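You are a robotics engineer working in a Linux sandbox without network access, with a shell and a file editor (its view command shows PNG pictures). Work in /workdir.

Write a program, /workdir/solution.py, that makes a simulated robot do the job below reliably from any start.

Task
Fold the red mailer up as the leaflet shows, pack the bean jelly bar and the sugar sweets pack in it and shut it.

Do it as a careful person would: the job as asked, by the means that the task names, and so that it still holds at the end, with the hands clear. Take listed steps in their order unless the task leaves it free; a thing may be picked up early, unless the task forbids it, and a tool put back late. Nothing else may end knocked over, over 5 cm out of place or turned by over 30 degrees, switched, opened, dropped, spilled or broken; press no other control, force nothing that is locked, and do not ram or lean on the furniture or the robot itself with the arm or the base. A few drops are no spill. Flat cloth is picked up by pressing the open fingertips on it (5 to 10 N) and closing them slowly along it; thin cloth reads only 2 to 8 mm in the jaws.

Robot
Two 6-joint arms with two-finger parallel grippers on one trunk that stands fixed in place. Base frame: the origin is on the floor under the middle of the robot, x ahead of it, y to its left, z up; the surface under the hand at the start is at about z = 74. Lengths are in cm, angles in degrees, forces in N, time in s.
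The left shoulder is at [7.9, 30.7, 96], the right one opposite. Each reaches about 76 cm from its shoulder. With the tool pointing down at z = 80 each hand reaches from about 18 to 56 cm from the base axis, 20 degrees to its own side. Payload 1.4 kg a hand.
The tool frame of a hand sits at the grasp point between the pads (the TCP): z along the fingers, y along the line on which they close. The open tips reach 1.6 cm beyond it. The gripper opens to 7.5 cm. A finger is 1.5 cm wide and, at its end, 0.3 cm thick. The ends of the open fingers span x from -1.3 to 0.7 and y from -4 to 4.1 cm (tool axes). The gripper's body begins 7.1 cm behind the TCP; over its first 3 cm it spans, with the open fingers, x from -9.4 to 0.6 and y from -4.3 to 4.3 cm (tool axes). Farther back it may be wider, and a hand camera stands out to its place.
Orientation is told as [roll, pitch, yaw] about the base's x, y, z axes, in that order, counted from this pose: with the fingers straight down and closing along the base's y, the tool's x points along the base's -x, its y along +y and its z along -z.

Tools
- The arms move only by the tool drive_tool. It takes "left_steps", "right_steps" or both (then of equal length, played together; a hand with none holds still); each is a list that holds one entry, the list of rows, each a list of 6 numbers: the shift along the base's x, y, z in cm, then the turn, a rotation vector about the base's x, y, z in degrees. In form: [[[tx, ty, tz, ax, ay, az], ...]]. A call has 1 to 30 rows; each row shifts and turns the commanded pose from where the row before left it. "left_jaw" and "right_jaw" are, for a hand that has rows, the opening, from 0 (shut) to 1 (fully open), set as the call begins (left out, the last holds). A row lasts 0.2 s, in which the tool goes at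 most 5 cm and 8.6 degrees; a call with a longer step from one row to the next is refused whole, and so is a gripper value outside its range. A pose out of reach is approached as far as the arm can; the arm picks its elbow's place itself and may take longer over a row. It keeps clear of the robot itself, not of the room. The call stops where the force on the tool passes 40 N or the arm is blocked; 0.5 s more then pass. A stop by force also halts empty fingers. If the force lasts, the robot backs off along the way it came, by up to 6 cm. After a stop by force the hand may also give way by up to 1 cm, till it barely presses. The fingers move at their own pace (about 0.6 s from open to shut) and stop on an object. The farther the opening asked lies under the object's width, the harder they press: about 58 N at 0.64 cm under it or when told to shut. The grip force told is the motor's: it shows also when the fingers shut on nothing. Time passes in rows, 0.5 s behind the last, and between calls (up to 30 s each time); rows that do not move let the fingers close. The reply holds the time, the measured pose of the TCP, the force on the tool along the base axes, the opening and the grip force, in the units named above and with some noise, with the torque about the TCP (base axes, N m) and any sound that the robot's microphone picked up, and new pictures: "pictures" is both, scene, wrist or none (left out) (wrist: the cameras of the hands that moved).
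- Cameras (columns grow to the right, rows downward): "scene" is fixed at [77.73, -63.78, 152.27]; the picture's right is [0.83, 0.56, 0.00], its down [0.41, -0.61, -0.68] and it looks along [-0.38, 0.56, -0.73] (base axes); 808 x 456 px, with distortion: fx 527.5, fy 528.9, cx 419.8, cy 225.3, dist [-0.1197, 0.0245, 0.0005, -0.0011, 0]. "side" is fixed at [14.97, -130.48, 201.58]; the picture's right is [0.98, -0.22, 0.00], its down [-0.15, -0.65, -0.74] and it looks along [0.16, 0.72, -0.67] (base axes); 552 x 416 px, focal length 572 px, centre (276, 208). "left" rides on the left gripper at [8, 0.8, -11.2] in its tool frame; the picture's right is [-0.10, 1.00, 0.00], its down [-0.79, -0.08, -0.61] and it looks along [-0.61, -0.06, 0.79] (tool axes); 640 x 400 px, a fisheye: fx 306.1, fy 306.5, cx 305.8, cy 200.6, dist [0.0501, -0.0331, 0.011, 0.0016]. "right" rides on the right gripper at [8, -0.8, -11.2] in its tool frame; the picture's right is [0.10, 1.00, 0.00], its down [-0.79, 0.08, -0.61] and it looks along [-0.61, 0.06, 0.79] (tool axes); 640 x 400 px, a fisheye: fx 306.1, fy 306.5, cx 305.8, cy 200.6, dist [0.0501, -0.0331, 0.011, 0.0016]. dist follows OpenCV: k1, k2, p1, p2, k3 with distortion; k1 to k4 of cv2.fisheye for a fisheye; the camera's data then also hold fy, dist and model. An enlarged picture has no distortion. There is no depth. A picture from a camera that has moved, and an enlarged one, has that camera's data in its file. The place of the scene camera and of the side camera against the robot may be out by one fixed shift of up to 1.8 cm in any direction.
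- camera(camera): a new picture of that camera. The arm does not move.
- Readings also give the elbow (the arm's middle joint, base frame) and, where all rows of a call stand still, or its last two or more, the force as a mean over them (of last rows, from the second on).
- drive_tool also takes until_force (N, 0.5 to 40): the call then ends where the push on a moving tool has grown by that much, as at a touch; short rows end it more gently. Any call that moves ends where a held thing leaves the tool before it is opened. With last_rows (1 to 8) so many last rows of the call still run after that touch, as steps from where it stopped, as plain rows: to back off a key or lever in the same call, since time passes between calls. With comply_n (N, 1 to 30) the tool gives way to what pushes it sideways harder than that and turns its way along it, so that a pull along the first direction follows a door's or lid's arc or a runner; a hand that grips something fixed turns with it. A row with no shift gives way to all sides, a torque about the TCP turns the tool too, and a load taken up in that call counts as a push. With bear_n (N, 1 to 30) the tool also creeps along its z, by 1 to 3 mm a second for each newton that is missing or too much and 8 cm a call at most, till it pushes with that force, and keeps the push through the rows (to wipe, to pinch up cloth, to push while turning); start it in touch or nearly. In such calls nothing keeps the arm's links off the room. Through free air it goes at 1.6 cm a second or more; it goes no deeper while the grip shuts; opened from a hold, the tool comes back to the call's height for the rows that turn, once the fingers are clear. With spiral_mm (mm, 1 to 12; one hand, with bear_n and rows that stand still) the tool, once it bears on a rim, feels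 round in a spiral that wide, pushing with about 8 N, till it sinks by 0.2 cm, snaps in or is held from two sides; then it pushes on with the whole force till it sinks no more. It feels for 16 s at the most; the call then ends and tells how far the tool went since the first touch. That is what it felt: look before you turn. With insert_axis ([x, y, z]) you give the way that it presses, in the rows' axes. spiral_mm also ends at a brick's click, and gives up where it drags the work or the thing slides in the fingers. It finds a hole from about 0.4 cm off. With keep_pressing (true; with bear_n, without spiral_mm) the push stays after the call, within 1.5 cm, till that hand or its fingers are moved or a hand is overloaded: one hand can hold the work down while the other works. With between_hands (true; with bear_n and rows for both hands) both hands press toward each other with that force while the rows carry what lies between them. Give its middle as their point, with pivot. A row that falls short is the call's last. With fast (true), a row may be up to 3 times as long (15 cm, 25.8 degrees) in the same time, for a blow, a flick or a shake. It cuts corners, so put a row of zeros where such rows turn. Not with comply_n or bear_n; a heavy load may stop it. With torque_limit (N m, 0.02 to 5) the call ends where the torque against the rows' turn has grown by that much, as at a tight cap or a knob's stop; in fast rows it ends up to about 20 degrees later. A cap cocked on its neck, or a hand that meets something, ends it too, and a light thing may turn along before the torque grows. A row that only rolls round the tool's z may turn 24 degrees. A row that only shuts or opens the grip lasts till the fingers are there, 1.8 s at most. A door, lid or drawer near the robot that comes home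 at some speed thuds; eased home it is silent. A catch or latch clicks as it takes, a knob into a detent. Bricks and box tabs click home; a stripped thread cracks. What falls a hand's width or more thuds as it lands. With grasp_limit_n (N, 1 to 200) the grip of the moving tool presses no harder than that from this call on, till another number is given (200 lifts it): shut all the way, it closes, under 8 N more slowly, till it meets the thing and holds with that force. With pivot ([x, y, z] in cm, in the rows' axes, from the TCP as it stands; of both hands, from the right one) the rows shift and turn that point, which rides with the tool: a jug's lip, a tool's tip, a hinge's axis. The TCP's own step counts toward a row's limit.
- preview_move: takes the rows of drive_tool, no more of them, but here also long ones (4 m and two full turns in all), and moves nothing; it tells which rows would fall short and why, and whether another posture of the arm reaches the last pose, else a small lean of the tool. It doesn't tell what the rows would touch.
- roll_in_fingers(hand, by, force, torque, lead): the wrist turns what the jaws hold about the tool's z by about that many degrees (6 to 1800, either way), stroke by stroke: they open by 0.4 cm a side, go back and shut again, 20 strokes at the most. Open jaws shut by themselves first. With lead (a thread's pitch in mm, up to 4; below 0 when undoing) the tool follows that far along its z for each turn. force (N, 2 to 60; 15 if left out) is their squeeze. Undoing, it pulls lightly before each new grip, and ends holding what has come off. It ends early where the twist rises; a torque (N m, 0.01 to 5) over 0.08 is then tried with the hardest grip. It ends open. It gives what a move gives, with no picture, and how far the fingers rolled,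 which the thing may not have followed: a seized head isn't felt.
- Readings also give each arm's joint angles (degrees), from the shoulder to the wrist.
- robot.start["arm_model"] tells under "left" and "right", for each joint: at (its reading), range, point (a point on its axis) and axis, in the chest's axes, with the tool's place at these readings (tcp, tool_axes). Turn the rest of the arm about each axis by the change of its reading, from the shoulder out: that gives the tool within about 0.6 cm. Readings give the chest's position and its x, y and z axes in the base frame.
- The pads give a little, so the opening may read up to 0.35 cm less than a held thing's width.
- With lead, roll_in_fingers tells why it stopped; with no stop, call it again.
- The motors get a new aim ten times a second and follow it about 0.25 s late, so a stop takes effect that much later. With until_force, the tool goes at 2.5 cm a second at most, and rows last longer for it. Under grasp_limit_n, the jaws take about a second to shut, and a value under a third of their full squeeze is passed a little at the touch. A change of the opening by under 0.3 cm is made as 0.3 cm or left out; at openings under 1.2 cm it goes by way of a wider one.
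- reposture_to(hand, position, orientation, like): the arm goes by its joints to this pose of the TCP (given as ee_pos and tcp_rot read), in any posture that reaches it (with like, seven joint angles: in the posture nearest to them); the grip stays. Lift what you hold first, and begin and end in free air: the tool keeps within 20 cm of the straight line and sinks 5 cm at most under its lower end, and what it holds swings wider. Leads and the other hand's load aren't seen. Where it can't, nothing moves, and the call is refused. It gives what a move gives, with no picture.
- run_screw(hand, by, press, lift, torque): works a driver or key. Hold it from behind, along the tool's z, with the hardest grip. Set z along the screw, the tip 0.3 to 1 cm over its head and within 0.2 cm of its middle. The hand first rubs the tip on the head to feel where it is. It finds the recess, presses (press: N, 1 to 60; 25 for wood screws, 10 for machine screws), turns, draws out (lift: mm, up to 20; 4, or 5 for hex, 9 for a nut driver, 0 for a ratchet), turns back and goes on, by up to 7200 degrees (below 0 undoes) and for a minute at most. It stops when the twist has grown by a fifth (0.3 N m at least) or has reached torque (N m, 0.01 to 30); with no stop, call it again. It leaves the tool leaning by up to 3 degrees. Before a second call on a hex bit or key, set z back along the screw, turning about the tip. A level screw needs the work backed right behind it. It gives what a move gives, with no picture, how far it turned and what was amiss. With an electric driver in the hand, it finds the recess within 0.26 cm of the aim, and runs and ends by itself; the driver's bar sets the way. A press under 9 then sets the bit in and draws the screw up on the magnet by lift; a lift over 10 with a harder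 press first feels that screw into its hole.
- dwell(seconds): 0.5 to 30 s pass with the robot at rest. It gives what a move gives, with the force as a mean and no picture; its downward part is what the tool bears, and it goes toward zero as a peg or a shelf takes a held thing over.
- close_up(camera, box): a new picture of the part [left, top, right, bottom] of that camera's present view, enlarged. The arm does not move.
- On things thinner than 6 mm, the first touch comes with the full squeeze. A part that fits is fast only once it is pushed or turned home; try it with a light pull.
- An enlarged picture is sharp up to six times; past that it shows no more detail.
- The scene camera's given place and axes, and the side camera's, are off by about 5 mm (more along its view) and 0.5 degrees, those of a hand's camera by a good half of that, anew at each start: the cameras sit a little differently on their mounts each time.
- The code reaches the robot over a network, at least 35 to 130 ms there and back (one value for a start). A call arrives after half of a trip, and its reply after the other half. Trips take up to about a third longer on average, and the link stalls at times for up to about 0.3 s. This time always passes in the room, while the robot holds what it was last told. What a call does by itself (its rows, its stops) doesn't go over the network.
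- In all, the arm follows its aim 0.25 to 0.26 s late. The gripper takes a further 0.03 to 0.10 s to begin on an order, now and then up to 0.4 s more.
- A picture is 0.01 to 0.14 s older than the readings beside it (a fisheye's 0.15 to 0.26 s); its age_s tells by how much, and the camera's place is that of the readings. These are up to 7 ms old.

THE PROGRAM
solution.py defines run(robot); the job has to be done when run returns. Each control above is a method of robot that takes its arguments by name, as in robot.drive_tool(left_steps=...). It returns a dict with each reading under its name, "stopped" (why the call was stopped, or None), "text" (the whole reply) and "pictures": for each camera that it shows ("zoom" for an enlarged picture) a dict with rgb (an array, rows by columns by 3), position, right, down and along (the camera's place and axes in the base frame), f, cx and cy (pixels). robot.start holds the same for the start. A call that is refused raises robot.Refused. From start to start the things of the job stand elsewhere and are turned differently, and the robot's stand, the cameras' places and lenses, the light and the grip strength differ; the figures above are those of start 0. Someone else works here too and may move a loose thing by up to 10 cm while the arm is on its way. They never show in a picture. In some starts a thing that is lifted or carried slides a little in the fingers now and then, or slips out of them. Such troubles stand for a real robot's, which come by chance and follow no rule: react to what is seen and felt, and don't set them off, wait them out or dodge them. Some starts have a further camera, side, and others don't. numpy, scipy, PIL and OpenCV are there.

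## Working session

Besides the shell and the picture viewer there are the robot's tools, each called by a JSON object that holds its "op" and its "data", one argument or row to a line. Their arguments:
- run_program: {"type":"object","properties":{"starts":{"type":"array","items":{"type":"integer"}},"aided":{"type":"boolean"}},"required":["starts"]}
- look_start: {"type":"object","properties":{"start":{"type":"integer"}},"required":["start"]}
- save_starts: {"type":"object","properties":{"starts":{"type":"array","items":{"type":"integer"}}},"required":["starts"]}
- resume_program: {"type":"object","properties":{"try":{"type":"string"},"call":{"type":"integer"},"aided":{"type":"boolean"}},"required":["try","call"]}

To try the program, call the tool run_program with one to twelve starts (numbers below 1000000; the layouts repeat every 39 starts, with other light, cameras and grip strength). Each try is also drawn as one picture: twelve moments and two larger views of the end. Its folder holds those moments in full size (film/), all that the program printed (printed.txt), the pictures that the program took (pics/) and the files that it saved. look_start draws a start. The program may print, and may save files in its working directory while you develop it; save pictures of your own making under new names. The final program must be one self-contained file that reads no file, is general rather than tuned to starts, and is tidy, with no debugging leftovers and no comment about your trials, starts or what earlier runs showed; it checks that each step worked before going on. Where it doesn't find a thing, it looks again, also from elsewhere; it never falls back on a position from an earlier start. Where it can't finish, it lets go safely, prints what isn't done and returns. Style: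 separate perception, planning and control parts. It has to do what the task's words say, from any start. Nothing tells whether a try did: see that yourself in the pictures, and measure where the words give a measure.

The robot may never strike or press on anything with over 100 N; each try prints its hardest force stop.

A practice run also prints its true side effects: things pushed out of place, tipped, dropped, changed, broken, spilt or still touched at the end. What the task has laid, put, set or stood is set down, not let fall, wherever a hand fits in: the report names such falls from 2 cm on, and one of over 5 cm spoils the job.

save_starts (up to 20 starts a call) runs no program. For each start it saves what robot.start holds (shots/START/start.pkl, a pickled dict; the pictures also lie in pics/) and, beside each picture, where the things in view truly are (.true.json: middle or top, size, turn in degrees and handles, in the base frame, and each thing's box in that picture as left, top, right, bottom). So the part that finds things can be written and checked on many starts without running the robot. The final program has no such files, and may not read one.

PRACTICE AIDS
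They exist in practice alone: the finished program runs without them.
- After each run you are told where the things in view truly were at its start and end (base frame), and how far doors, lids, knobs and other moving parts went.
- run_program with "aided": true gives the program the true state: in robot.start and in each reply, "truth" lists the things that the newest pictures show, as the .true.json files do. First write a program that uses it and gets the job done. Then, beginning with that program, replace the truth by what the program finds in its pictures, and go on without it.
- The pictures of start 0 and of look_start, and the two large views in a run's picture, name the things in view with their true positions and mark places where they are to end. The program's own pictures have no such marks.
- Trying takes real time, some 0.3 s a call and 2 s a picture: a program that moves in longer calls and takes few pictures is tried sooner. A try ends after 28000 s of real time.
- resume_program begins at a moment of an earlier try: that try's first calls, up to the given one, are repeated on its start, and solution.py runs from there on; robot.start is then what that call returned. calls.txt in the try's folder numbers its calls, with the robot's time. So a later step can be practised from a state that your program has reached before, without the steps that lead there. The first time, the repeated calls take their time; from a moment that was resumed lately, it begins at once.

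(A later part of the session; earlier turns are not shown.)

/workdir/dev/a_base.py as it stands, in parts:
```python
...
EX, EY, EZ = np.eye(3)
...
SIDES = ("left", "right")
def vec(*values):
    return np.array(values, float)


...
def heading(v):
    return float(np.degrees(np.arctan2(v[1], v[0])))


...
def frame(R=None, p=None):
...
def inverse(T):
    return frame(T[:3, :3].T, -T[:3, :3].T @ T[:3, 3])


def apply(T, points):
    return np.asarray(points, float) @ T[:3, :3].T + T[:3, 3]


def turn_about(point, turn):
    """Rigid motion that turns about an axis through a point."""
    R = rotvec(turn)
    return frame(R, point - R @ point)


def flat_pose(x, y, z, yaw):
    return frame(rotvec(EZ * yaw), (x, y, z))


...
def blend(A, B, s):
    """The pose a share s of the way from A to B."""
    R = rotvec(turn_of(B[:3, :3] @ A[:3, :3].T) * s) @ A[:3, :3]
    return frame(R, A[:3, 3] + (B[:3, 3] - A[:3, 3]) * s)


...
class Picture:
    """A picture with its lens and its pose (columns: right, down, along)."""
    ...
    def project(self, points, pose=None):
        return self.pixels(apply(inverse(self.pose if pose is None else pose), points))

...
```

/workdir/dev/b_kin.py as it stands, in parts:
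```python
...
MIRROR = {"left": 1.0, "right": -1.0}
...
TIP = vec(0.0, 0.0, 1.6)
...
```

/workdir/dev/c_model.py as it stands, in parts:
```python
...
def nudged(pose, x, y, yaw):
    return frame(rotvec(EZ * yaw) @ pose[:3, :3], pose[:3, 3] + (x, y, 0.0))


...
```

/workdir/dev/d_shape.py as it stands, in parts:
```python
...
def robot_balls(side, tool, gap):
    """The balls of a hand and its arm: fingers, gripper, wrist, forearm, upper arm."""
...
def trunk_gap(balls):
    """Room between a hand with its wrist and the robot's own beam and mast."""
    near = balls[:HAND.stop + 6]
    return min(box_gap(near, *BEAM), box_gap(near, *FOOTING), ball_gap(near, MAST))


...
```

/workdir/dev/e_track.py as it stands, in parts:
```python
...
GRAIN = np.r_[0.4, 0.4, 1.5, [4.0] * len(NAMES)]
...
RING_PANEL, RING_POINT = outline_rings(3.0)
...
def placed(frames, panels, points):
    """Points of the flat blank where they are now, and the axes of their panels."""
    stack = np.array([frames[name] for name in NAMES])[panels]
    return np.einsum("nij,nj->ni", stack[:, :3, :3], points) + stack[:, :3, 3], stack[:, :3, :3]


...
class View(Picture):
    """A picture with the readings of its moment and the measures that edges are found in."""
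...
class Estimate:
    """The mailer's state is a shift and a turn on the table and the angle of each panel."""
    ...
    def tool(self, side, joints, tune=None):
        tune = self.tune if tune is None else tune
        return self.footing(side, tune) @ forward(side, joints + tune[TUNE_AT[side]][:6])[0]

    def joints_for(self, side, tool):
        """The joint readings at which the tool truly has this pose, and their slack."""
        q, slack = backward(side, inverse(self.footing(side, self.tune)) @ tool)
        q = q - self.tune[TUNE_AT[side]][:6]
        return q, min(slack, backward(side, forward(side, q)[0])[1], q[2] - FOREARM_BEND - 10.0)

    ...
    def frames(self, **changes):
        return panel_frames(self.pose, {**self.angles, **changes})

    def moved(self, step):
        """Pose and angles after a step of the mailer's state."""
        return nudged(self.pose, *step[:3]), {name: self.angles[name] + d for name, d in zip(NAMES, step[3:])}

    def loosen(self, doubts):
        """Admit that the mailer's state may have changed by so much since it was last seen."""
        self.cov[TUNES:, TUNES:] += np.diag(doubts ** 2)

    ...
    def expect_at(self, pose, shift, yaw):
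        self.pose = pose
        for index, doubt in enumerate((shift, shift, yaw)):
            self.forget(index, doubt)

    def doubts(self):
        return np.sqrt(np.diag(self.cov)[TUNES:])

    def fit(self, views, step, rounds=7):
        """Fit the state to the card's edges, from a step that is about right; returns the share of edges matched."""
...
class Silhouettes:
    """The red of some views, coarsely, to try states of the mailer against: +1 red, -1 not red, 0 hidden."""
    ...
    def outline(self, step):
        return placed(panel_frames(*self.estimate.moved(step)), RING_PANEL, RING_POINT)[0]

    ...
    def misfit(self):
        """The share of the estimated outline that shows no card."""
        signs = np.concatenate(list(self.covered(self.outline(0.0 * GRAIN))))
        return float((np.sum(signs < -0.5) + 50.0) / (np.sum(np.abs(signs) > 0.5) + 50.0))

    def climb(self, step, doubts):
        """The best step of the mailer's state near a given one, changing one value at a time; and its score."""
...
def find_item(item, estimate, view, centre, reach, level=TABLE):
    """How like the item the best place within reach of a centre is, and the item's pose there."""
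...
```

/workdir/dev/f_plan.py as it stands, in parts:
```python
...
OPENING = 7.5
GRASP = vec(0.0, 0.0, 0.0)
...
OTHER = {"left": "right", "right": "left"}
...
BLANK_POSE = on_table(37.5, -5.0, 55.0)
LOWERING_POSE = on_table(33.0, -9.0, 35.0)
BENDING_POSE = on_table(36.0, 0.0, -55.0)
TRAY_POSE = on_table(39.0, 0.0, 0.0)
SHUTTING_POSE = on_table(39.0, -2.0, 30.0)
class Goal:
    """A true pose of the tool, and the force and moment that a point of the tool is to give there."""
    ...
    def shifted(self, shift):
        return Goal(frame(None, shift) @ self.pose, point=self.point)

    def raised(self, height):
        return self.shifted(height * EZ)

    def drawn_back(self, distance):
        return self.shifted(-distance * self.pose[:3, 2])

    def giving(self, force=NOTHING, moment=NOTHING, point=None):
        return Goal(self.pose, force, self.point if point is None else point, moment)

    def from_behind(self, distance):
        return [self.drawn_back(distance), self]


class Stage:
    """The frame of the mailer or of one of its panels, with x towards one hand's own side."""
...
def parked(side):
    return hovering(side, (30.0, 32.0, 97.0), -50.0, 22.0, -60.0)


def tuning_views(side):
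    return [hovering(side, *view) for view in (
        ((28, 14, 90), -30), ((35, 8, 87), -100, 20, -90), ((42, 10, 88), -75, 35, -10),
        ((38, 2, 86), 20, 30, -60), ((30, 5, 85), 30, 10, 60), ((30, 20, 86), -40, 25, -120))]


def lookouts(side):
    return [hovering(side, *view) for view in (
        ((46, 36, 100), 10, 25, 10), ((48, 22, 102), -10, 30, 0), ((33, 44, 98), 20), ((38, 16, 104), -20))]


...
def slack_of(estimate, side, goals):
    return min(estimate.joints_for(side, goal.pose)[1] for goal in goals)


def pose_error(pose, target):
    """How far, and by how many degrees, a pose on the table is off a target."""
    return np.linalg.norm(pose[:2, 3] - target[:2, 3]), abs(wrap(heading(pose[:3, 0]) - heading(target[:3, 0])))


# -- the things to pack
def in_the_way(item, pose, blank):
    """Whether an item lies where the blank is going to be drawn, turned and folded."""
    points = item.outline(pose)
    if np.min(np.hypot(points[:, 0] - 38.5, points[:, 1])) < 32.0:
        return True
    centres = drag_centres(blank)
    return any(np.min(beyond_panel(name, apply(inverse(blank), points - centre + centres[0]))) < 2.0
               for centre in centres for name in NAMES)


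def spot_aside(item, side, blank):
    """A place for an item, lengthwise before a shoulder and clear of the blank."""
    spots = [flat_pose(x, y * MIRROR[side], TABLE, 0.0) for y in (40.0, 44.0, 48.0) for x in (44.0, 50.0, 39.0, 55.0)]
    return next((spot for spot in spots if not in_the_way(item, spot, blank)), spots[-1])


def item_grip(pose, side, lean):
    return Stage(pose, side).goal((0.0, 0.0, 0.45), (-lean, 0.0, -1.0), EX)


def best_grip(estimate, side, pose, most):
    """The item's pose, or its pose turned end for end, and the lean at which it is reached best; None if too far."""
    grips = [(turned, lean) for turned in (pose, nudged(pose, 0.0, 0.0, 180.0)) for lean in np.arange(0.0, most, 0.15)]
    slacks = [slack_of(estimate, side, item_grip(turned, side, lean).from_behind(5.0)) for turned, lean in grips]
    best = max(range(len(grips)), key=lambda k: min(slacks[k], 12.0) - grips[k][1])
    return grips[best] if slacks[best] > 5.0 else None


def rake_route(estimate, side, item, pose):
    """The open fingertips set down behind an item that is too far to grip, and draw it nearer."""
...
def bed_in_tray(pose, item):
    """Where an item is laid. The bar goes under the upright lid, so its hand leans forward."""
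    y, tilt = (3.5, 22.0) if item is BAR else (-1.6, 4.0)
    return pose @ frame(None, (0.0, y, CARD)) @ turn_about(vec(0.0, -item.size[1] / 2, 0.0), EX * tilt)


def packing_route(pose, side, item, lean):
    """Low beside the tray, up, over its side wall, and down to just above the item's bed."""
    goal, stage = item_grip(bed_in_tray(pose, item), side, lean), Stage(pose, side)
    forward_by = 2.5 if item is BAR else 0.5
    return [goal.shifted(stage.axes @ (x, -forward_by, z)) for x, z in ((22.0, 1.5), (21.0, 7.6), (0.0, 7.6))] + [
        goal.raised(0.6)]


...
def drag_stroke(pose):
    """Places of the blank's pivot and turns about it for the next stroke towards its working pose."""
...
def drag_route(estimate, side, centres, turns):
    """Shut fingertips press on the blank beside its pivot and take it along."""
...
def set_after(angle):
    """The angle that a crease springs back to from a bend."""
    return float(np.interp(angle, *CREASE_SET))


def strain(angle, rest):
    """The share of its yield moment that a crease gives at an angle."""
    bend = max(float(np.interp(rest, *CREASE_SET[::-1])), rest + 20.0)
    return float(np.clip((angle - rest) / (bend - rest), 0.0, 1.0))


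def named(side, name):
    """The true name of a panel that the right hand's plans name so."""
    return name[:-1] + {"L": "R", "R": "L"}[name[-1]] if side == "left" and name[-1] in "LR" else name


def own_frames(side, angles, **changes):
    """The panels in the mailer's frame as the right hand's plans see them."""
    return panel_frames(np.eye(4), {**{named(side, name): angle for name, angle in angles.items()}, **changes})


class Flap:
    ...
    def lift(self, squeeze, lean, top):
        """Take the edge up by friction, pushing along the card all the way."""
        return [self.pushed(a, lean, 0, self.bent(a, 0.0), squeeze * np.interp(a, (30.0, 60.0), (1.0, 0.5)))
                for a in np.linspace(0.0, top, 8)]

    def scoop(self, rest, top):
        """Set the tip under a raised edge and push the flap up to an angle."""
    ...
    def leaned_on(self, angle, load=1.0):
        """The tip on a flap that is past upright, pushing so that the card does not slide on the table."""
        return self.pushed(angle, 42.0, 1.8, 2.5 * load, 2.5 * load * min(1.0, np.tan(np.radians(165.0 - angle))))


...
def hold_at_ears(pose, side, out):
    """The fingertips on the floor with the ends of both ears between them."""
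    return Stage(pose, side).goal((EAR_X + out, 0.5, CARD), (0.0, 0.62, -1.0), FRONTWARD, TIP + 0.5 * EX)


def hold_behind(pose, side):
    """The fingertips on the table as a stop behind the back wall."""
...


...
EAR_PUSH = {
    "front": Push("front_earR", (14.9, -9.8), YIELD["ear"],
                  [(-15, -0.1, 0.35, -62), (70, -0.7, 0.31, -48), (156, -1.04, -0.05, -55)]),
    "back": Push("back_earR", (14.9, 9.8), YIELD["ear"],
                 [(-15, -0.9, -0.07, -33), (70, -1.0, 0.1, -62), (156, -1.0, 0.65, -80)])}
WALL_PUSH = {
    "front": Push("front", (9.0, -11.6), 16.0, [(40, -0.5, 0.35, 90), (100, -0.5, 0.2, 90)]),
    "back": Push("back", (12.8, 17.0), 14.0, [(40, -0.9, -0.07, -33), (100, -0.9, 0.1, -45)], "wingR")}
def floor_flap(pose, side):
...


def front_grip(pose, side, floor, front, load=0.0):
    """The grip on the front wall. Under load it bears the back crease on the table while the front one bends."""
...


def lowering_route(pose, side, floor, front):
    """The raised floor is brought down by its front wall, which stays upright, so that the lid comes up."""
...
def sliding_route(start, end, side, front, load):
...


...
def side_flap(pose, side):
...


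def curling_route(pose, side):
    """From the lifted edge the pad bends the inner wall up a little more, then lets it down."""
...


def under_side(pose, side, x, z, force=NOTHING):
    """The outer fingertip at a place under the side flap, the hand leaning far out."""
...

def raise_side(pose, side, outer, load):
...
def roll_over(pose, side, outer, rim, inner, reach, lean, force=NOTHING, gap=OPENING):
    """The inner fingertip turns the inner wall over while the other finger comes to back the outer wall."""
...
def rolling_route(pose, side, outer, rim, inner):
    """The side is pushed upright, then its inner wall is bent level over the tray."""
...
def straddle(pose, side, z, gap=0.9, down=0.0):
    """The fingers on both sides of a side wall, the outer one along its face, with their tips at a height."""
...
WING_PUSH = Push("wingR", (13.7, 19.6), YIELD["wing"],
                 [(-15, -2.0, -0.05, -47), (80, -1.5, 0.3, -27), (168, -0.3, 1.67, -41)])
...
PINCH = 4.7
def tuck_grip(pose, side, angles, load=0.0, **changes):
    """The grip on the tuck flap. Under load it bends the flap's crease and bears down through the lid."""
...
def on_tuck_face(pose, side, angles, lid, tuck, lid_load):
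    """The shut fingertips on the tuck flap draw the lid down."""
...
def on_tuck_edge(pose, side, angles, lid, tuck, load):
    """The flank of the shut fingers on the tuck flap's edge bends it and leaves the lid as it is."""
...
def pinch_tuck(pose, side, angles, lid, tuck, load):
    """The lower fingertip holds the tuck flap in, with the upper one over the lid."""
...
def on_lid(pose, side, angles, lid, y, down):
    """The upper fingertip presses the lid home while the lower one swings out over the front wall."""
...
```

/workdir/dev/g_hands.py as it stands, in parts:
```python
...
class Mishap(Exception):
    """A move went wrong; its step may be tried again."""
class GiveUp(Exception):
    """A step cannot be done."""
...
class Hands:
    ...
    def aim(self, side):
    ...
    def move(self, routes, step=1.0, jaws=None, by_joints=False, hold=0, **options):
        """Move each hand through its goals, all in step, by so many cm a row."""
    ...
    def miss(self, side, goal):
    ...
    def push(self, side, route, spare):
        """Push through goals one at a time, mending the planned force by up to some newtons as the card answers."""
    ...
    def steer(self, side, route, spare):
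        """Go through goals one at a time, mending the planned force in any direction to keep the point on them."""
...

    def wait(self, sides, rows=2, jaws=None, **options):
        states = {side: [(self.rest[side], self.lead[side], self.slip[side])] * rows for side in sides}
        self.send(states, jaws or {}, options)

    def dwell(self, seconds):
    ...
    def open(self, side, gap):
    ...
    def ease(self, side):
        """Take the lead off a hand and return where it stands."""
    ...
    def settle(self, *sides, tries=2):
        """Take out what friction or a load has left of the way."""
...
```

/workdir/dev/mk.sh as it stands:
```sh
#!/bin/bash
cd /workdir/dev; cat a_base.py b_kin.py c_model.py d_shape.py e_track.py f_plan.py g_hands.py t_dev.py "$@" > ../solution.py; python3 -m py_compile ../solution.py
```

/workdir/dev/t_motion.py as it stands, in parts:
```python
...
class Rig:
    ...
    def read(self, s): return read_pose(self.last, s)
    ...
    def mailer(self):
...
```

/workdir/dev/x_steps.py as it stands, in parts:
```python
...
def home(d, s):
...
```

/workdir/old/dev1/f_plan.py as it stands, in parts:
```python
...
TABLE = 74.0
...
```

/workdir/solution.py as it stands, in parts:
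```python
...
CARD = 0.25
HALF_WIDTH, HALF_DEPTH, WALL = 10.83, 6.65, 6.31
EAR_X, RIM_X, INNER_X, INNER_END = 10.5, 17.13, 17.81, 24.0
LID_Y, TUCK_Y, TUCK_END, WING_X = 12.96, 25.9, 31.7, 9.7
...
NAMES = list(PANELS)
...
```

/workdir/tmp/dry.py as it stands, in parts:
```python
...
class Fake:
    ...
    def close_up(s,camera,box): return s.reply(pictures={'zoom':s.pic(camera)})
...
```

```bash
cd /workdir/dev; python3 - <<'E'
s=open('f_plan.py').read()
s=s.replace('''    return min(estimate.joints_for(side, goal.pose)[1] for goal in goals)
''','''    """The degrees that the joints have to spare at some goals; less where the hand comes near the trunk."""
    return min(min(estimate.joints_for(side, goal.pose)[1], 4.0 * trunk_gap(robot_balls(side, goal.pose, OPENING)))
               for goal in goals)
''')
s=s.replace('''def in_the_way(item, pose, blank):''','''def nearer_hand(pose):
    return "left" if pose[1, 3] > 0.0 else "right"


def in_the_way(item, pose, blank):''')
open('f_plan.py','w').write(s)
s=open('g_hands.py').read()
s=s.replace('''    def wait(self, sides''','''    def carry(self, side, goal):
        """Go in a straight line, turning the way that the joints allow."""
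        start, end = self.rest[side], self.estimate.joints_for(side, goal.pose)[0]
        route = [Goal(frame(self.estimate.tool(side, start + (end - start) * s)[:3, :3],
                            blend(self.aim(side), goal.pose, s)[:3, 3])) for s in (0.25, 0.5, 0.75)]
        self.move({side: route + [goal]}, 2.5, hold=1)

    def wait(self, sides''')
open('g_hands.py','w').write(s)
E
cat > h_eyes.py <<'E'


# ----------------------------------------------------------------------------
# Looking: takes the pictures and keeps the estimate and the items' places up to date
# ----------------------------------------------------------------------------
LIKE_ENOUGH = 0.66


class Eyes:
    def __init__(self, robot, hands, estimate):
        self.robot, self.hands, self.estimate = robot, hands, estimate
        self.fixed = {name: Picture(data) for name, data in robot.start["pictures"].items() if name not in SIDES}
        self.places, self.locked = {}, {"floor"}

    def view(self, camera):
        return View(camera, self.robot.camera(camera=camera)["pictures"][camera], self.hands.reply)

    def enlarged(self, camera):
        """The part of a fixed camera's view that the mailer is in."""
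        picture = self.fixed[camera]
        points = placed(self.estimate.frames(), RING_PANEL, RING_POINT)[0]
        pixels = picture.project(np.vstack([points + 6.0 * way for way in (EX, EY, EZ, -EX, -EY)]))
        size = vec(picture.width, picture.height)
        span = size * min(1.0, np.max(np.ptp(pixels, axis=0) / size))
        low = np.clip((pixels.min(0) + pixels.max(0) - span) / 2, 0.0, size - span)
        reply = self.robot.close_up(camera=camera, box=[int(value) for value in (*low, *(low + span))])
        return View(camera, reply["pictures"]["zoom"], self.hands.reply)

    def update(self, views, silhouettes, starts):
        """Fit the estimate from the best of some steps, or leave it as it is if the result does not match."""
        estimate = self.estimate
        before = estimate.pose, estimate.angles, estimate.tune, estimate.cov
        (step, _), start = max(((silhouettes.climb(start, estimate.doubts()), start) for start in starts),
                               key=lambda climb: climb[0][1])
        estimate.pose, estimate.angles = estimate.moved(start)
        if estimate.fit(views, step - start) > 0.35 and Silhouettes(estimate, views).misfit() < 0.25:
            return True
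        estimate.pose, estimate.angles, estimate.tune, estimate.cov = before
        return False

    def look(self, *sides, **rival):
        """See how the mailer stands. Rival angles are tried as well as the expected ones."""
        views = [self.enlarged(camera) for camera in self.fixed] + [self.view(side) for side in sides]
        loose = [name not in self.locked for name in NAMES] & (self.estimate.doubts()[3:] < 2.0)
        self.estimate.loosen(np.r_[0.6, 0.6, 2.0, 1.5 * loose])
        change = np.r_[0.0, 0.0, 0.0, [rival.get(name, angle) - angle for name, angle in self.estimate.angles.items()]]
        starts = [0.0 * change] + [change] * bool(rival)
        if not self.update(views, Silhouettes(self.estimate, views), starts):
            self.search((12.0, 12.0), 45.0)

    def search(self, reach, turn):
        """Seek the mailer with all cameras, so far from where it is thought to be."""
        views = [self.view(camera) for camera in (*self.fixed, *SIDES)]
        self.estimate.expect_at(self.estimate.pose, 2.0, 8.0)
        silhouettes = Silhouettes(self.estimate, views)
        if not self.update(views, silhouettes, [silhouettes.search(reach, turn)]):
            raise Mishap("the mailer is not seen")

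    def tune(self, side):
        """Learn an arm's errors from its camera's view of the resting blank."""
        self.estimate.fit([self.view(side)], 0.0 * GRAIN, 9)

    def find(self, item, cameras, centre=(48.0, 0.0), reach=54.0, level=TABLE):
        """The item's pose as the first of some cameras that sees it tells, or None."""
        for camera in cameras:
            likeness, pose = find_item(item, self.estimate, self.view(camera), centre, reach, level)
            if likeness > LIKE_ENOUGH:
                self.places[item] = pose
                return pose
        return None
E
cat > i_job.py <<'E'


# ----------------------------------------------------------------------------
# The job: each step is tried until the pictures show that it has worked
# ----------------------------------------------------------------------------
class Crew:
    """What the steps share: coming to the work, holding it, leaving it and trying again."""

    def __init__(self, robot):
        self.estimate = Estimate()
        self.hands = Hands(robot, self.estimate)
        self.eyes = Eyes(robot, self.hands, self.estimate)
        self.holder, self.holding, self.way_out = None, None, None

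    @property
    def pose(self):
        return self.estimate.pose

    def angle(self, name, side="right"):
        return self.estimate.angles[named(side, name)]

    def expect(self, side, doubt, **angles):
        self.estimate.expect(doubt, **{named(side, name): angle for name, angle in angles.items()})

    def persist(self, what, act, done, tries=3):
        """Act, with the number of the try, until done."""
        for count in range(tries):
            if done():
                return
            try:
                act(count)
            except Mishap:
                self.back_off()
                self.estimate.loosen(np.r_[1.5, 1.5, 5.0, [12.0 * (name not in self.eyes.locked) for name in NAMES]])
                self.eyes.look(*SIDES)
        if not done():
            raise GiveUp(what)

    def travel(self, side, goal, gap=None):
        boxes = [(item.outline(pose).min(0), item.outline(pose).max(0) + item.size[2] * EZ)
                 for item, pose in self.eyes.places.items()]
        self.hands.travel(side, goal, gap, boxes)

    def park(self, *sides):
        for side in sides:
            if np.linalg.norm(self.hands.miss(side, parked(side))) > 3.0:
                self.travel(side, parked(side))

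    def come_to(self, side, gap, plan):
        """Go to the first goal of a plan, look, and follow the plan as it then stands."""
        for _ in range(3):
            self.travel(side, plan()[0], gap)
            self.eyes.look(side)
            if np.linalg.norm(self.hands.miss(side, plan()[0])) < 2.0:
                break
        self.hands.move({side: plan()}, 2.0, hold=1)
        self.hands.settle(side)

    def leave(self, side, gap=None, shift=None):
        """Let go, draw the hand back (or shift it in the mailer's frame) and park it."""
        here = Goal(self.hands.aim(side))
        self.hands.move({side: here})
        if gap:
            self.hands.open(side, gap)
        clear = here.raised(0.0 if gap else 0.7)
        away = clear.drawn_back(6.0) if shift is None else clear.shifted(Stage(self.pose, side).axes @ shift)
        self.hands.move({side: [clear, away]}, 2.0)
        self.park(side)

    def release(self):
        if self.holder:
            side, self.holder, self.holding = self.holder, None, None
            self.leave(side, **self.way_out)

    def free_hands(self):
        self.park(*(side for side in SIDES if side != self.holder))
        self.release()

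    def back_off(self):
        """Get both hands clear, from wherever they were stopped."""
        for side in sorted(SIDES, key=lambda side: side == self.holder):
            if np.linalg.norm(self.hands.miss(side, parked(side))) > 3.0:
                try:
                    self.hands.ease(side)
                    self.leave(side, min(OPENING, self.hands.gap(side) + 2.0) if self.hands.gap(side) > 0.1 else None)
                except Mishap:
                    self.hands.ease(side)
        self.holder = self.holding = None

    def begin_hold(self, side, how, **way_out):
        """Whether a hand has yet to take up a hold; if so, both hands are freed for it."""
        if self.holding == (side, how):
            return False
        self.free_hands()
        self.holder, self.holding, self.way_out = side, (side, how), way_out
        return True

    def press(self, side, place, force=22.0, **way_out):
        if self.begin_hold(side, place, **way_out):
            self.come_to(side, 0.0, lambda: place(self.pose, side).raised(0.7).from_behind(5.0))
            goal = place(self.pose, side)
            self.hands.move({side: [goal, goal.giving(-force * EZ)]}, 0.8, hold=1)

    def grip_card(self, side, plan):
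        self.come_to(side, 4.5, lambda: plan().from_behind(5.0))
        self.hands.grip(side, 58)
        if not 0.08 < self.hands.gap(side) < 0.6:
            raise Mishap("the card is not in the fingers")

    def fold(self, side, push, top, stand_off, stride, seconds=0):
        """Push a flap round to an angle and let it spring back."""
        def goal(angle, load=0.0):
            return push.goal(self.pose, side, self.estimate.angles, angle, load)

        self.come_to(side, 0.0, lambda: goal(self.angle(push.hinge, side) - 15.0).from_behind(stand_off))
        rest = self.angle(push.hinge, side)
        route = [goal(a, 0.02 + 0.8 * strain(a, rest)) for a in np.linspace(rest, top, 2 + int((top - rest) / stride))]
        self.hands.push(side, route + route[-1:], 3.0)
        self.hands.dwell(seconds)
        end = max(set_after(top), rest + 8.0)
        self.hands.move({side: [goal(a, 0.6 * strain(a, end)) for a in np.linspace(top, end - 20.0, 7)[1:]]}, 1.5, hold=1)
        self.hands.move({side: Goal(self.hands.aim(side)).drawn_back(6.0)}, 2.0, hold=1)
        self.expect(side, 8.0, **{push.hinge: end})
        self.eyes.look(side, **{named(side, push.hinge): rest})


class Job(Crew):
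    # -- getting ready
    def survey(self):
        try:
            self.eyes.search((16.0, 28.0), 180.0)
        except Mishap:
            self.park(*SIDES)
            self.eyes.search((20.0, 36.0), 180.0)
        self.tune_arms(slice(0, 6))

    def tune_arms(self, views):
        self.park(*SIDES)
        for side in SIDES:
            for goal in tuning_views(side)[views]:
                self.hands.move({side: goal}, 4.0, by_joints=True, hold=2)
                self.eyes.tune(side)
            self.park(side)

    def locate(self, item):
        """Find an item near where it was, else anywhere, else from other places."""
        known = self.eyes.places.get(item)
        if known is not None and self.eyes.find(item, (nearer_hand(known), *self.eyes.fixed), known[:2, 3], 12.0) is not None:
            return
        if self.eyes.find(item, (*self.eyes.fixed, *SIDES)) is not None:
            return
        for views in zip(*(lookouts(side) for side in SIDES)):
            for side, goal in zip(SIDES, views):
                self.travel(side, goal, OPENING)
                found = self.eyes.find(item, (side, *self.eyes.fixed))
                self.park(side)
                if found is not None:
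                    return
        raise GiveUp("find the " + item.name)

    def handy(self, item):
        pose = self.eyes.places[item]
        return best_grip(self.estimate, nearer_hand(pose), pose, 0.5) is not None

    def take(self, item, most):
        """Grip an item, leaning by no more than so much, and lift it a little; returns the hand and its lean."""
        side, places = nearer_hand(self.eyes.places[item]), self.eyes.places
        for _ in range(6):
            seen = places[item]
            grip = best_grip(self.estimate, side, seen, most)
            if grip is None:
                route = rake_route(self.estimate, side, item, seen)
                self.travel(side, route[0], OPENING)
            else:
                self.travel(side, item_grip(grip[0], side, grip[1]).drawn_back(5.0), OPENING)
            self.locate(item)
            shift, turn = pose_error(places[item], seen)
            if shift > 1.5 or turn > 10.0:
                continue
            if grip is None:
                self.hands.move({side: rake_route(self.estimate, side, item, places[item])}, 1.5, hold=1)
                self.locate(item)
                continue
            goal = item_grip(places[item] @ inverse(seen) @ grip[0], side, grip[1])
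            self.hands.move({side: goal.from_behind(3.5)}, 1.5, hold=1)
            if self.hands.miss(side, goal)[2] < -0.6:
                raise Mishap("a finger stands on the " + item.name)
            self.hands.settle(side)
            self.hands.grip(side, 5, rows=6)
            self.hands.move({side: goal.raised(1.5)})
            self.check_held(side, item)
            return side, grip[1]
        raise Mishap("the " + item.name + " is not reached")

    def check_held(self, side, item):
        if abs(self.hands.gap(side) - item.size[1]) > 0.5:
            raise Mishap("the " + item.name + " is not in the fingers")

    def set_down(self, side, item, goal, gap):
        self.hands.settle(side)
        self.check_held(side, item)
        self.hands.move({side: goal.giving(-EZ)}, 0.5, hold=1)
        self.hands.open(side, gap)

    def set_aside(self, item):
        try:
            side, lean = self.take(item, 0.8)
            spot = spot_aside(item, side, self.pose)
            goal = item_grip(nudged(spot, 0.0, 0.0, 180.0 * (side == "right")), side, lean)
            goal = max((item_grip(nudged(spot, 0.0, 0.0, turn), side, lean) for turn in (0.0, 180.0)),
                       key=lambda goal: -goal.pose[0, 0])
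            self.hands.carry(side, goal.raised(1.5))
            self.set_down(side, item, goal, OPENING)
            self.eyes.places[item] = spot
            self.hands.move({side: goal.drawn_back(6.0)}, 2.0, hold=1)
        except Mishap:
            self.back_off()
        self.locate(item)
        self.park(*SIDES)

    def clear_table(self):
        for item in (BAR, PACK):
            self.locate(item)
        for item in (BAR, PACK):
            self.persist("set the " + item.name + " aside", lambda _: self.set_aside(item),
                         lambda: self.handy(item) and not in_the_way(item, self.eyes.places[item], self.pose), 4)

    def drag(self, _):
        """One stroke with the fingertips of both hands on the flat blank."""
        def plan():
            stroke = drag_stroke(self.pose)
            return stroke, {side: drag_route(self.estimate, side, *stroke) for side in SIDES}

        for _ in range(3):
            routes = plan()[1]
            self.hands.move({side: routes[side][0].raised(8.0) for side in SIDES}, 4.0, dict.fromkeys(SIDES, 0.0),
                            by_joints=True, hold=1)
            self.eyes.look(*SIDES)
            (centres, turns), routes = plan()
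            if all(np.linalg.norm(self.hands.miss(side, routes[side][0].raised(8.0))) < 3.0 for side in SIDES):
                break
        self.hands.move({side: [routes[side][0].raised(z) for z in (6.0, 0.7)] for side in SIDES}, 2.0, hold=1)
        self.hands.settle(*SIDES)
        self.hands.move(routes, 1.2, hold=2)
        ends = {side: Goal(self.hands.pose(side)) for side in SIDES}
        self.hands.move({side: [end.giving(-5.0 * EZ), end, end.raised(8.0)] for side, end in ends.items()}, 2.0, hold=1)
        turned = turn_about(centres[0], EZ * 0.9 * (turns[-1] - turns[0]))
        self.estimate.expect_at(frame(None, centres[-1] - centres[0]) @ turned @ self.pose, 1.5, 6.0)
        self.eyes.look(*SIDES)

    def line_up(self):
        def there():
            shift, turn = pose_error(self.pose, BLANK_POSE)
            return shift < 1.5 and turn < 5.0

        if not there():
            self.free_hands()
            self.persist("turn the blank", self.drag, there, 9)
            self.tune_arms(slice(1, 5))

    # -- front and back walls
    def raise_floor(self, count):
        """With the back wall held down, take the floor up by the front edge and bend it far over."""
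        side, hands = "right", self.hands
        if self.angle("floor") < 3.5:
            self.line_up()
        self.press("left", hold_on_back_wall, shift=(5.0, 5.0, 2.6))
        self.eyes.locked.discard("floor")
        if self.angle("floor") < 3.5:
            squeeze = 6.5 + count
            self.come_to(side, OPENING,
                         lambda: [floor_flap(self.pose, side).catch(squeeze, 8.0)[0].raised(z) for z in (9.0, 0.7)])
            flap = floor_flap(self.pose, side)
            hands.move({side: flap.catch(squeeze, 8.0)}, 0.5, hold=1)
            hands.move({side: flap.lift(squeeze, 8.0, 36.0)}, 0.6, hold=1)
            hands.move({side: [flap.goal(26.0, 8.0, inward=4.0), flap.goal(16.0, 8.0, short=2.0)]}, hold=1)
            self.expect(side, 4.0, floor=6.0)
            self.eyes.look(side)
            if self.angle("floor") < 3.5:
                return
        flap = floor_flap(self.pose, side)
        route = flap.scoop(self.angle("floor"), 120.0)
        self.travel(side, route[0], OPENING)
        self.expect(side, 25.0, floor=60.0)
        hands.move({side: route[1:] + [flap.leaned_on(120.0)]}, hold=2)
        self.expect(side, 25.0, floor=120.0)
        self.release()
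        hands.move({side: [flap.leaned_on(a) for a in (128.0, 136.0, 144.0, 150.0)]}, 1.2, hold=4)
        hands.dwell(90)
        hands.move({side: [flap.leaned_on(a, strain(a, 92.0)) for a in np.arange(140.0, 75.0, -10.0)]}, 1.5, hold=1)
        self.expect(side, 10.0, floor=82.0)
        self.leave(side, shift=(0.0, -2.0, 5.0))
        self.eyes.look(*SIDES, floor=20.0)

    def raise_front(self, _):
        """Bring the floor down again by the front wall, which raises the back one, and bend the front wall far in."""
        side, hands = "right", self.hands
        self.grip_card(side, lambda: front_grip(self.pose, side, self.angle("floor"), self.angle("front")))
        route, start = [], self.pose
        if self.angle("floor") > 20.0:
            route, start = lowering_route(self.pose, side, self.angle("floor"), self.angle("front")), LOWERING_POSE
        hands.move({side: route + sliding_route(start, BENDING_POSE, side, 90.0, 1.0)}, 1.3, hold=1)
        self.estimate.expect_at(BENDING_POSE, 1.5, 4.0)
        self.expect(side, 0.1, floor=0.0)
        self.expect(side, 8.0, front=85.0, back=61.0, lid=8.0)
        self.eyes.locked.add("floor")
        hands.move({side: [front_grip(BENDING_POSE, side, -1.0, a, 1.0) for a in (105.0, 120.0, 132.0, 143.0)]},
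                   1.2, hold=3)
        hands.dwell(120)
        hands.move({side: [front_grip(BENDING_POSE, side, 0.0, a, strain(a, 85.0)) for a in (125.0, 110.0, 95.0)]}, 1.5)
        self.slide_home(side, BENDING_POSE, 88.0)

    def slide_home(self, side, start, front):
        route = sliding_route(start, TRAY_POSE, side, front, 0.15) + [front_grip(TRAY_POSE, side, 0.0, front)]
        self.hands.move({side: route}, 1.5, hold=2)
        self.estimate.expect_at(TRAY_POSE, 1.0, 3.0)
        self.leave(side, 3.0)
        self.eyes.look(*SIDES)

    def recentre(self):
        """Take the mailer back to its place by its front wall, if it has wandered."""
        shift, turn = pose_error(self.pose, TRAY_POSE)
        if shift > 3.5 or turn > 8.0:
            self.free_hands()
            side = "left" if self.pose[1, 3] > 4.0 else "right"
            self.grip_card(side, lambda: front_grip(self.pose, side, 0.0, self.angle("front")))
            self.slide_home(side, self.pose, self.angle("front"))

    def fold_walls(self):
        self.persist("bend the back crease", self.raise_floor, lambda: self.angle("floor") > 62.0, 4)
        self.persist("bend the front crease", self.raise_front,
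                     lambda: self.angle("floor") < 5.0 and self.angle("front") > 65.0 and self.angle("back") > 35.0)

    # -- ears
    def hold_floor(self, side):
        self.recentre()
        self.press(side, hold_on_floor)

    def straighten(self, side, wall):
        """Push a wall upright, where it then all but stays."""
        short, top = {"front": (12.0, 91.0), "back": (5.0, 86.0)}[wall]

        def goal(angle, load=0.0):
            return WALL_PUSH[wall].goal(self.pose, side, self.estimate.angles, angle, load)

        self.come_to(side, 0.0, lambda: goal(self.angle(wall) - short).from_behind(5.0))
        route = map(goal, np.linspace(self.angle(wall), top, 4), (0.2, 0.5, 0.7, 0.8))
        self.hands.move({side: list(route)}, 1.2, hold=2)
        self.hands.move({side: goal(70.0).from_behind(5.0)[::-1]}, 1.5)
        self.expect(side, 5.0, **{wall: top - 5.0})

    def fold_ear(self, side, wall):
        self.hold_floor(OTHER[side])
        if wall == "back" and self.angle("back") < 68.0:
            self.straighten(side, "back")
        self.expect(side, 7.0, **{wall: self.angle(wall) - 5.0})
        self.fold(side, EAR_PUSH[wall], 148.0, 6.0, 18.0)

    def fold_ears(self):
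        for side in SIDES:
            for wall in ("front", "back"):
                self.persist(f"fold the {side} {wall} ear in", lambda _: self.fold_ear(side, wall),
                             lambda: self.angle(wall + "_earR", side) > 60.0)

    # -- side walls
    def edge_height(self, side):
        return apply(own_frames(side, self.estimate.angles)["innerR"], (INNER_END, 0.0, 0.0))[2]

    def lift_side(self, side, count):
        """Curl the side flap's edge up, get a finger under it and bend its outer wall up."""
        hands = self.hands
        self.hold_floor(OTHER[side])
        if self.edge_height(side) < 0.95:
            squeeze = 7.0 + 0.7 * count
            self.come_to(side, side_flap(self.pose, side).gap,
                         lambda: [side_flap(self.pose, side).catch(squeeze, 13.0)[0].raised(z) for z in (9.0, 0.7)])
            flap = side_flap(self.pose, side)
            catch, curl = flap.catch(squeeze, 13.0), curling_route(self.pose, side)
            for route, step in ((catch[:1], 0.5), (catch[1:], 0.5), (flap.lift(squeeze, 13.0, 22.0), 0.6),
                                (curl[:2], 0.6), (curl[2:], 1.0)):
                hands.move({side: route}, step, hold=1)
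            self.expect(side, 7.0, rimR=13.0)
            hands.move({side: under_side(self.pose, side, 26.0, 2.0)}, 1.5, {side: OPENING})
        self.come_to(side, OPENING, lambda: [under_side(self.pose, side, x, z) for x, z in ((26.0, 2.0), (25.3, 0.7))])
        if self.edge_height(side) < 0.95:
            return
        pose = self.pose
        hands.move({side: [under_side(pose, side, 23.5, 0.7), under_side(pose, side, 19.2, 0.7, (-2.0, 0.0, 0.0))]},
                   0.8, hold=1)
        hands.move({side: [raise_side(pose, side, a, 1.0) for a in (10.0, 25.0, 40.0, 55.0, 72.0)]}, 0.8, hold=2)
        down = [raise_side(pose, side, a, load) for a, load in ((60.0, 0.5), (45.0, 0.2), (22.0, 0.0))]
        hands.move({side: down + [down[-1].drawn_back(9.0)]}, 1.5, hold=1)
        self.expect(side, 8.0, outerR=34.0, rimR=17.0)
        self.eyes.look(side, **{named(side, "outerR"): 0.0})

    def clamp_ears(self, side):
        """Pinch the ends of two ears together and press them on the floor: that keeps both walls upright."""
        if not self.begin_hold(side, hold_at_ears, gap=3.5, shift=(0.0, -4.7, 7.6)):
            return
        self.come_to(side, 3.5, lambda: hold_at_ears(self.pose, side, 0.7).raised(0.6).from_behind(8.0))
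        goal = hold_at_ears(self.pose, side, 0.2)
        self.hands.move({side: [goal.raised(0.5), goal.giving(-3.0 * EZ)]}, 0.5, hold=1)
        to_go = np.clip(min(87.5 - self.angle("back"), 91.0 - self.angle("front")), 2.0, 10.0)
        self.hands.move({side: goal.raised(6.15 * np.radians(to_go) - self.hands.miss(side, goal)[2])}, 0.5, hold=1)
        self.hands.settle(side)
        self.hands.grip(side, 40)
        if not 0.08 < self.hands.gap(side) < 0.8:
            raise Mishap("the ears are not in the fingers")
        self.hands.move({side: [goal, goal.giving(-20.0 * EZ)]}, 0.5, hold=2)
        self.expect(side, 3.0, front=85.0, back=86.0, front_earR=86.0, back_earR=86.0)

    def hold_side_wall(self, side):
        if self.begin_hold(side, straddle, gap=3.0, shift=(0.0, -3.5, 7.0)):
            self.come_to(side, 3.0, lambda: [*straddle(self.pose, side, 8.0).from_behind(3.0),
                                             straddle(self.pose, side, 2.5)])
            self.hands.grip(side, 58)
            self.hands.move({side: straddle(self.pose, side, 2.5, down=20.0)}, 0.6, hold=1)

    def side_folds(self, side):
        return [self.angle(name, side) for name in ("outerR", "rimR", "innerR")]

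    def side_stands(self, side):
        outer, rim, inner = self.side_folds(side)
        return outer > 82.0 and rim + inner > 155.0

    def roll_side(self, side):
        """Stand the side up, roll its inner wall over the ears and press it down till its tabs click."""
        hands, other = self.hands, OTHER[side]
        if self.side_stands(other):
            self.hold_side_wall(other)
        else:
            for wall, least in (("front", 81.0), ("back", 79.0)):
                if self.angle(wall) < least:
                    self.hold_floor(other)
                    self.straighten(side, wall)
            self.clamp_ears(other)

        def near():
            outer, rim, inner = self.side_folds(side)
            return roll_over(self.pose, side, outer - 7.0, rim, inner, 4.3, 45.0).from_behind(4.0)

        self.come_to(side, OPENING, near)
        pose, route, clicks = self.pose, rolling_route(self.pose, side, *self.side_folds(side)), hands.clicks
        self.expect(side, 20.0, outerR=52.0, rimR=55.0, innerR=35.0)
        hands.move({side: route[:4]}, 0.8, hold=1)
        hands.move({side: route[4:]}, 0.8, hold=1)
        for rim, inner, gap in ((85.0, 15.0, 5.5), (90.0, 25.0, 3.6)):
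            goal = roll_over(pose, side, 90.0, rim, inner, 2.6, 0.0, (-0.5, 0.0, -5.0), gap)
            hands.move({side: goal}, 0.55, {side: gap}, hold=1)
        for z, down in ((3.5, 4.0), (1.5, 2.0), (0.55, 0.0)):
            hands.move({side: straddle(pose, side, z, 3.3, down)}, 0.6, {side: 3.3}, hold=1)
        hands.move({side: straddle(pose, side, 0.55, 2.0)}, 0.3, {side: 0.0}, hold=2, grasp_limit_n=35)
        hands.move({side: straddle(pose, side, 0.55)}, 0.5, hold=1)
        if not 0.55 < hands.gap(side) < 1.5:
            raise Mishap("the wall is not doubled")
        self.seat_tabs(side, clicks)

    def seat_tabs(self, side, clicks):
        hands, pose = self.hands, self.pose
        for squeeze in (16, 20, 24):
            if hands.clicks == clicks:
                hands.open(side, 1.8)
                hands.move({side: straddle(pose, side, 3.5)}, hold=1)
                hands.grip(side, squeeze)
                hands.move({side: straddle(pose, side, 2.5, down=27.0)}, 0.5, hold=2)
                hands.ease(side)
        hands.open(side, 2.2)
        hands.move({side: [straddle(pose, side, 3.0), straddle(pose, side, 7.8)]}, 1.5)
        if hands.clicks > clicks:
            hands.move({side: straddle(pose, side, 7.4, 1.5)}, jaws={side: 0.0}, hold=4)
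            hands.settle(side)
            hands.move({side: straddle(pose, side, 6.55, 1.5, 14.0)}, 0.5, hold=2)
            hands.move({side: straddle(pose, side, 6.55, 1.5)})
        hands.move({side: straddle(pose, side, 8.0).from_behind(6.0)[::-1]}, 1.5, hold=1)
        self.expect(side, 2.5, outerR=89.6, rimR=91.0, innerR=88.0, front_earR=89.6, back_earR=89.6, front=88.0, back=88.0)
        sprung = {"outerR": 52.0, "rimR": 60.0, "innerR": 45.0}
        self.eyes.look(side, **{named(side, name): angle for name, angle in sprung.items()})

    def fold_sides(self):
        for side in ("right", "left"):
            self.persist(f"raise the {side} side", lambda count: self.lift_side(side, count),
                         lambda: self.angle("outerR", side) > 22.0, 4)
            self.persist(f"lock the {side} side", lambda _: self.roll_side(side), lambda: self.side_stands(side))
            self.expect(side, 0.3, outerR=89.6, rimR=91.0, innerR=88.0, front_earR=89.6, back_earR=89.6)
            self.eyes.locked |= {named(side, name + "R") for name in ("outer", "rim", "inner", "front_ear", "back_ear")}
        self.expect("right", 0.5, front=89.3, back=89.3)
        self.eyes.locked |= {"front", "back"}
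        self.free_hands()

    # -- packing
    def packed(self, item):
        corners = apply(inverse(self.pose), item.outline(self.eyes.places[item]))
        return bool(np.all(np.abs(corners[:, :2]) < (HALF_WIDTH, HALF_DEPTH + 0.8)))

    def lay_in(self, item):
        self.recentre()
        self.locate(item)
        if self.packed(item):
            return
        if not self.handy(item):
            self.set_aside(item)
        side, lean = self.take(item, 0.5)
        self.hands.carry(side, packing_route(self.pose, side, item, lean)[0])
        self.eyes.look(side)
        self.check_held(side, item)
        route, bed = packing_route(self.pose, side, item, lean), bed_in_tray(self.pose, item)
        self.hands.move({side: route[:3]}, 2.5)
        self.hands.move({side: route[3]}, 1.2, hold=1)
        self.set_down(side, item, item_grip(bed, side, lean), item.size[1] + 0.7)
        self.hands.move({side: route[2]}, 1.2, hold=1)
        self.eyes.places[item] = flat_pose(*bed[:2, 3], TABLE + CARD, heading(bed[:3, 0]))
        self.eyes.find(item, (side, *self.eyes.fixed), bed[:2, 3], 3.0, TABLE + CARD)
        self.park(side)

    def pack(self):
        for item in (BAR, PACK):
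            self.persist("lay the " + item.name + " in", lambda _: self.lay_in(item), lambda: self.packed(item), 4)

    # -- wings and tuck flap
    def hold_tuck(self, side, down):
        if self.begin_hold(side, tuck_grip, gap=3.5):
            self.grip_card(side, lambda: tuck_grip(self.pose, side, self.estimate.angles))
            goal = tuck_grip(self.pose, side, self.estimate.angles).giving(-down * EZ, point=GRASP)
            self.hands.move({side: goal}, 0.6, hold=1)

    def fold_wing(self, side, count):
        self.recentre()
        self.hold_tuck(OTHER[side], 16.0 if side == "right" else 12.0)
        self.fold(side, WING_PUSH, 166.0, 3.5, 13.0, 10 + 30 * count)

    def bend_tuck(self, _):
        """Turn the mailer by its tuck flap to where both hands reach it well, and bend the flap."""
        side, hands = "right", self.hands
        self.park("left")
        self.hold_tuck(side, 12.0)
        angles, lid = self.estimate.angles, self.angle("lid")
        hands.move({side: [tuck_grip(blend(self.pose, SHUTTING_POSE, s), side, angles, tuck=max(8.0 * s, angles["tuck"]))
                           for s in (0.0, 0.25, 0.5, 0.75, 1.0)]}, 1.2, hold=1)
        self.estimate.expect_at(SHUTTING_POSE, 1.2, 3.0)
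        hands.move({side: [tuck_grip(SHUTTING_POSE, side, angles, strain(a, 0.0), tuck=a,
                                     lid=lid + (14.0 - lid) * strain(a, 0.0)) for a in np.linspace(8.0, 66.0, 7)]},
                   1.2, hold=3)
        hands.move({side: [tuck_grip(SHUTTING_POSE, side, angles, strain(a, 35.0), lid=11.0, tuck=a)
                           for a in (55.0, 45.0, 35.0)]}, 1.2, hold=1)
        self.expect(side, 7.0, lid=10.0, tuck=30.0)
        self.release()
        self.eyes.look(*SIDES)

    def bend_lid_flaps(self):
        for side in ("right", "left"):
            self.persist(f"bend the {side} wing", lambda count: self.fold_wing(side, count),
                         lambda: self.angle("wingR", side) > 80.0)
        self.persist("bend the tuck flap", self.bend_tuck, lambda: self.angle("tuck") > 19.0)

    # -- shutting
    def lower_lid(self, _):
        """Draw the lid down once, so that its wings enter and it stays half shut."""
        side, hands = "right", self.hands

        def goal(lid, more, load):
            return on_tuck_face(self.pose, side, self.estimate.angles, lid, self.angle("tuck") + more, load)

        self.free_hands()
        self.come_to(side, 0.0, lambda: goal(self.angle("lid"), -14.0, 0.0).from_behind(4.0))
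        start = self.angle("lid")
        for lid, more, load in ((start + 3.0, 8.0, 0.3), (25.0, 18.0, 0.9), (45.0, 18.0, 1.0), (62.0, 15.0, 1.0),
                                (80.0, 12.0, 1.0)):
            hands.move({side: goal(max(lid, start), more, load)}, hold=2)
        back = [goal(65.0, 8.0, 0.6), goal(50.0, 2.0, 0.1), goal(40.0, -14.0, 0.0)]
        hands.move({side: back + [back[-1].drawn_back(5.0)]}, 1.2)
        self.expect(side, 9.0, lid=42.0)
        self.expect(side, 5.0, tuck=self.angle("tuck"), wingL=92.0, wingR=92.0)
        self.park(side)
        self.eyes.look(*SIDES)

    def back_up(self, side):
        if self.begin_hold(side, hold_behind, shift=(5.0, 4.0, 6.0)):
            def plan():
                goal, behind = hold_behind(self.pose, side).raised(0.7), self.pose[:3, 1]
                return [goal.shifted(1.5 * behind).drawn_back(7.0), goal.shifted(0.6 * behind)]

            self.come_to(side, 0.0, plan)
            goal = hold_behind(self.pose, side)
            self.hands.move({side: [goal.raised(0.4), goal.giving(-3.0 * EZ), goal.giving(-16.0 * EZ)]}, 0.7, hold=1)

    def crease_tuck(self, _):
        """Bend the tuck flap past square, with the other hand as a stop behind the mailer."""
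        side = "right"

        def goal(lower, tuck, load):
            return on_tuck_edge(self.pose, side, self.estimate.angles, self.angle("lid") - lower, tuck, load)

        def near():
            start, out = goal(0.0, self.angle("tuck"), 0.0), -self.pose[:3, 1]
            return [start.shifted(2.0 * out + 3.0 * EZ), start.shifted(1.5 * out)]

        self.back_up("left")
        self.come_to(side, 0.0, near)
        rest = self.angle("tuck")
        self.hands.move({side: goal(0.0, rest, 0.0)}, 0.8)
        self.hands.steer(side, [goal(lower, a, strain(a, rest)) for lower, a in (
            (2.0, 50.0), (4.0, 65.0), (5.0, 80.0), (5.0, 95.0), (4.0, 106.0), (4.0, 106.0))], 4.0)
        route = [goal(4.0, a, strain(a, 58.0)) for a in (90.0, 75.0, 58.0)]
        self.hands.move({side: route + [route[-1].shifted(EZ - 3.0 * self.pose[:3, 1])]}, 1.2, hold=1)
        self.expect(side, 7.0, lid=self.angle("lid"), tuck=58.0)
        self.eyes.look(side)

    def tuck_in(self, _):
        """Hold the tuck flap in while the lid comes down, so that it enters behind the front wall; press home."""
        side, hands = "right", self.hands

        def pinch(lid, tuck):
            return pinch_tuck(self.pose, side, self.estimate.angles, lid, tuck, strain(tuck, self.angle("tuck")))

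        if self.angle("lid") < 66.0:
            self.back_up("left")
            self.come_to(side, PINCH, lambda: pinch(self.angle("lid"), self.angle("tuck") - 14.0).from_behind(3.0))
            lid, tuck = self.angle("lid"), self.angle("tuck")
            hands.steer(side, [pinch(max(a, lid), max(b, tuck)) for a, b in (
                (lid + 3.0, tuck + 3.0), (50.0, 75.0), (55.0, 92.0), (58.0, 107.0), (58.0, 107.0), (64.0, 107.0),
                (70.0, 104.0))], 4.0)
            upper = apply(inverse(self.estimate.frames(lid=70.0)["lid"]) @ hands.pose(side), TIP - EY * PINCH / 2)
            y = float(np.clip(upper[1], TUCK_Y - 4.2, TUCK_Y - 2.5))
        else:
            y = TUCK_Y - 3.0
            self.come_to(side, PINCH, lambda: on_lid(self.pose, side, self.estimate.angles, self.angle("lid") - 5.0,
                                                     y, 0.0).from_behind(3.0))
        hands.steer(side, [on_lid(self.pose, side, self.estimate.angles, lid, y, down) for lid, down in (
            (74.0, 7.0), (79.0, 7.0), (84.0, 8.0), (90.0, 8.0), (91.0, 11.0))], 4.0)
        self.hands.move({side: hands.ease(side).drawn_back(8.0)})
        self.expect(side, 5.0, lid=90.0, tuck=89.0, wingL=90.0, wingR=90.0)
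        self.free_hands()
        self.eyes.look(*SIDES, lid=52.0, tuck=62.0)

    def shut(self):
        self.persist("bring the lid down", self.lower_lid, lambda: self.angle("lid") > 32.0)
        self.persist("crease the tuck flap", self.crease_tuck, lambda: self.angle("tuck") > 47.0)
        self.persist("tuck the lid in", self.tuck_in, lambda: self.angle("lid") > 86.0, 4)


def run(robot):
    job = Job(robot)
    steps = [("find the mailer", job.survey), ("make room for it", job.clear_table),
             ("fold the front and back walls up", job.fold_walls), ("fold the ears in", job.fold_ears),
             ("fold the side walls", job.fold_sides), ("pack the sweets", job.pack),
             ("bend the wings and the tuck flap", job.bend_lid_flaps), ("shut the lid", job.shut)]
    for number, (_, step) in enumerate(steps):
        try:
            step()
        except (GiveUp, Mishap, robot.Refused) as trouble:
            print(f"Stopped ({trouble}). Not done: " + ", ".join(what for what, _ in steps[number:]) + ".")
            job.back_off()
            return
    print("The mailer is folded, packed and shut.")
E
python3 - <<'E'
s=open('i_job.py').read()
s=s.replace('''            goal = item_grip(nudged(spot, 0.0, 0.0, 180.0 * (side == "right")), side, lean)
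            goal = max((item_grip(nudged(spot, 0.0, 0.0, turn), side, lean) for turn in (0.0, 180.0)),
                       key=lambda goal: -goal.pose[0, 0])
''','''            goal = item_grip(spot, side, lean)
''')
open('i_job.py','w').write(s)
s=open('f_plan.py').read()
s=s.replace('''    spots = [flat_pose(x, y * MIRROR[side], TABLE, 0.0) for y in (40.0, 44.0, 48.0) for x in (44.0, 50.0, 39.0, 55.0)]
''','''    spots = [flat_pose(x, y * MIRROR[side], TABLE, 180.0 * (side == "right"))
             for y in (39.0, 43.0, 47.0) for x in (44.0, 50.0, 39.0, 55.0)]
''')
open('f_plan.py','w').write(s)
E
```

```text
(no output)
```

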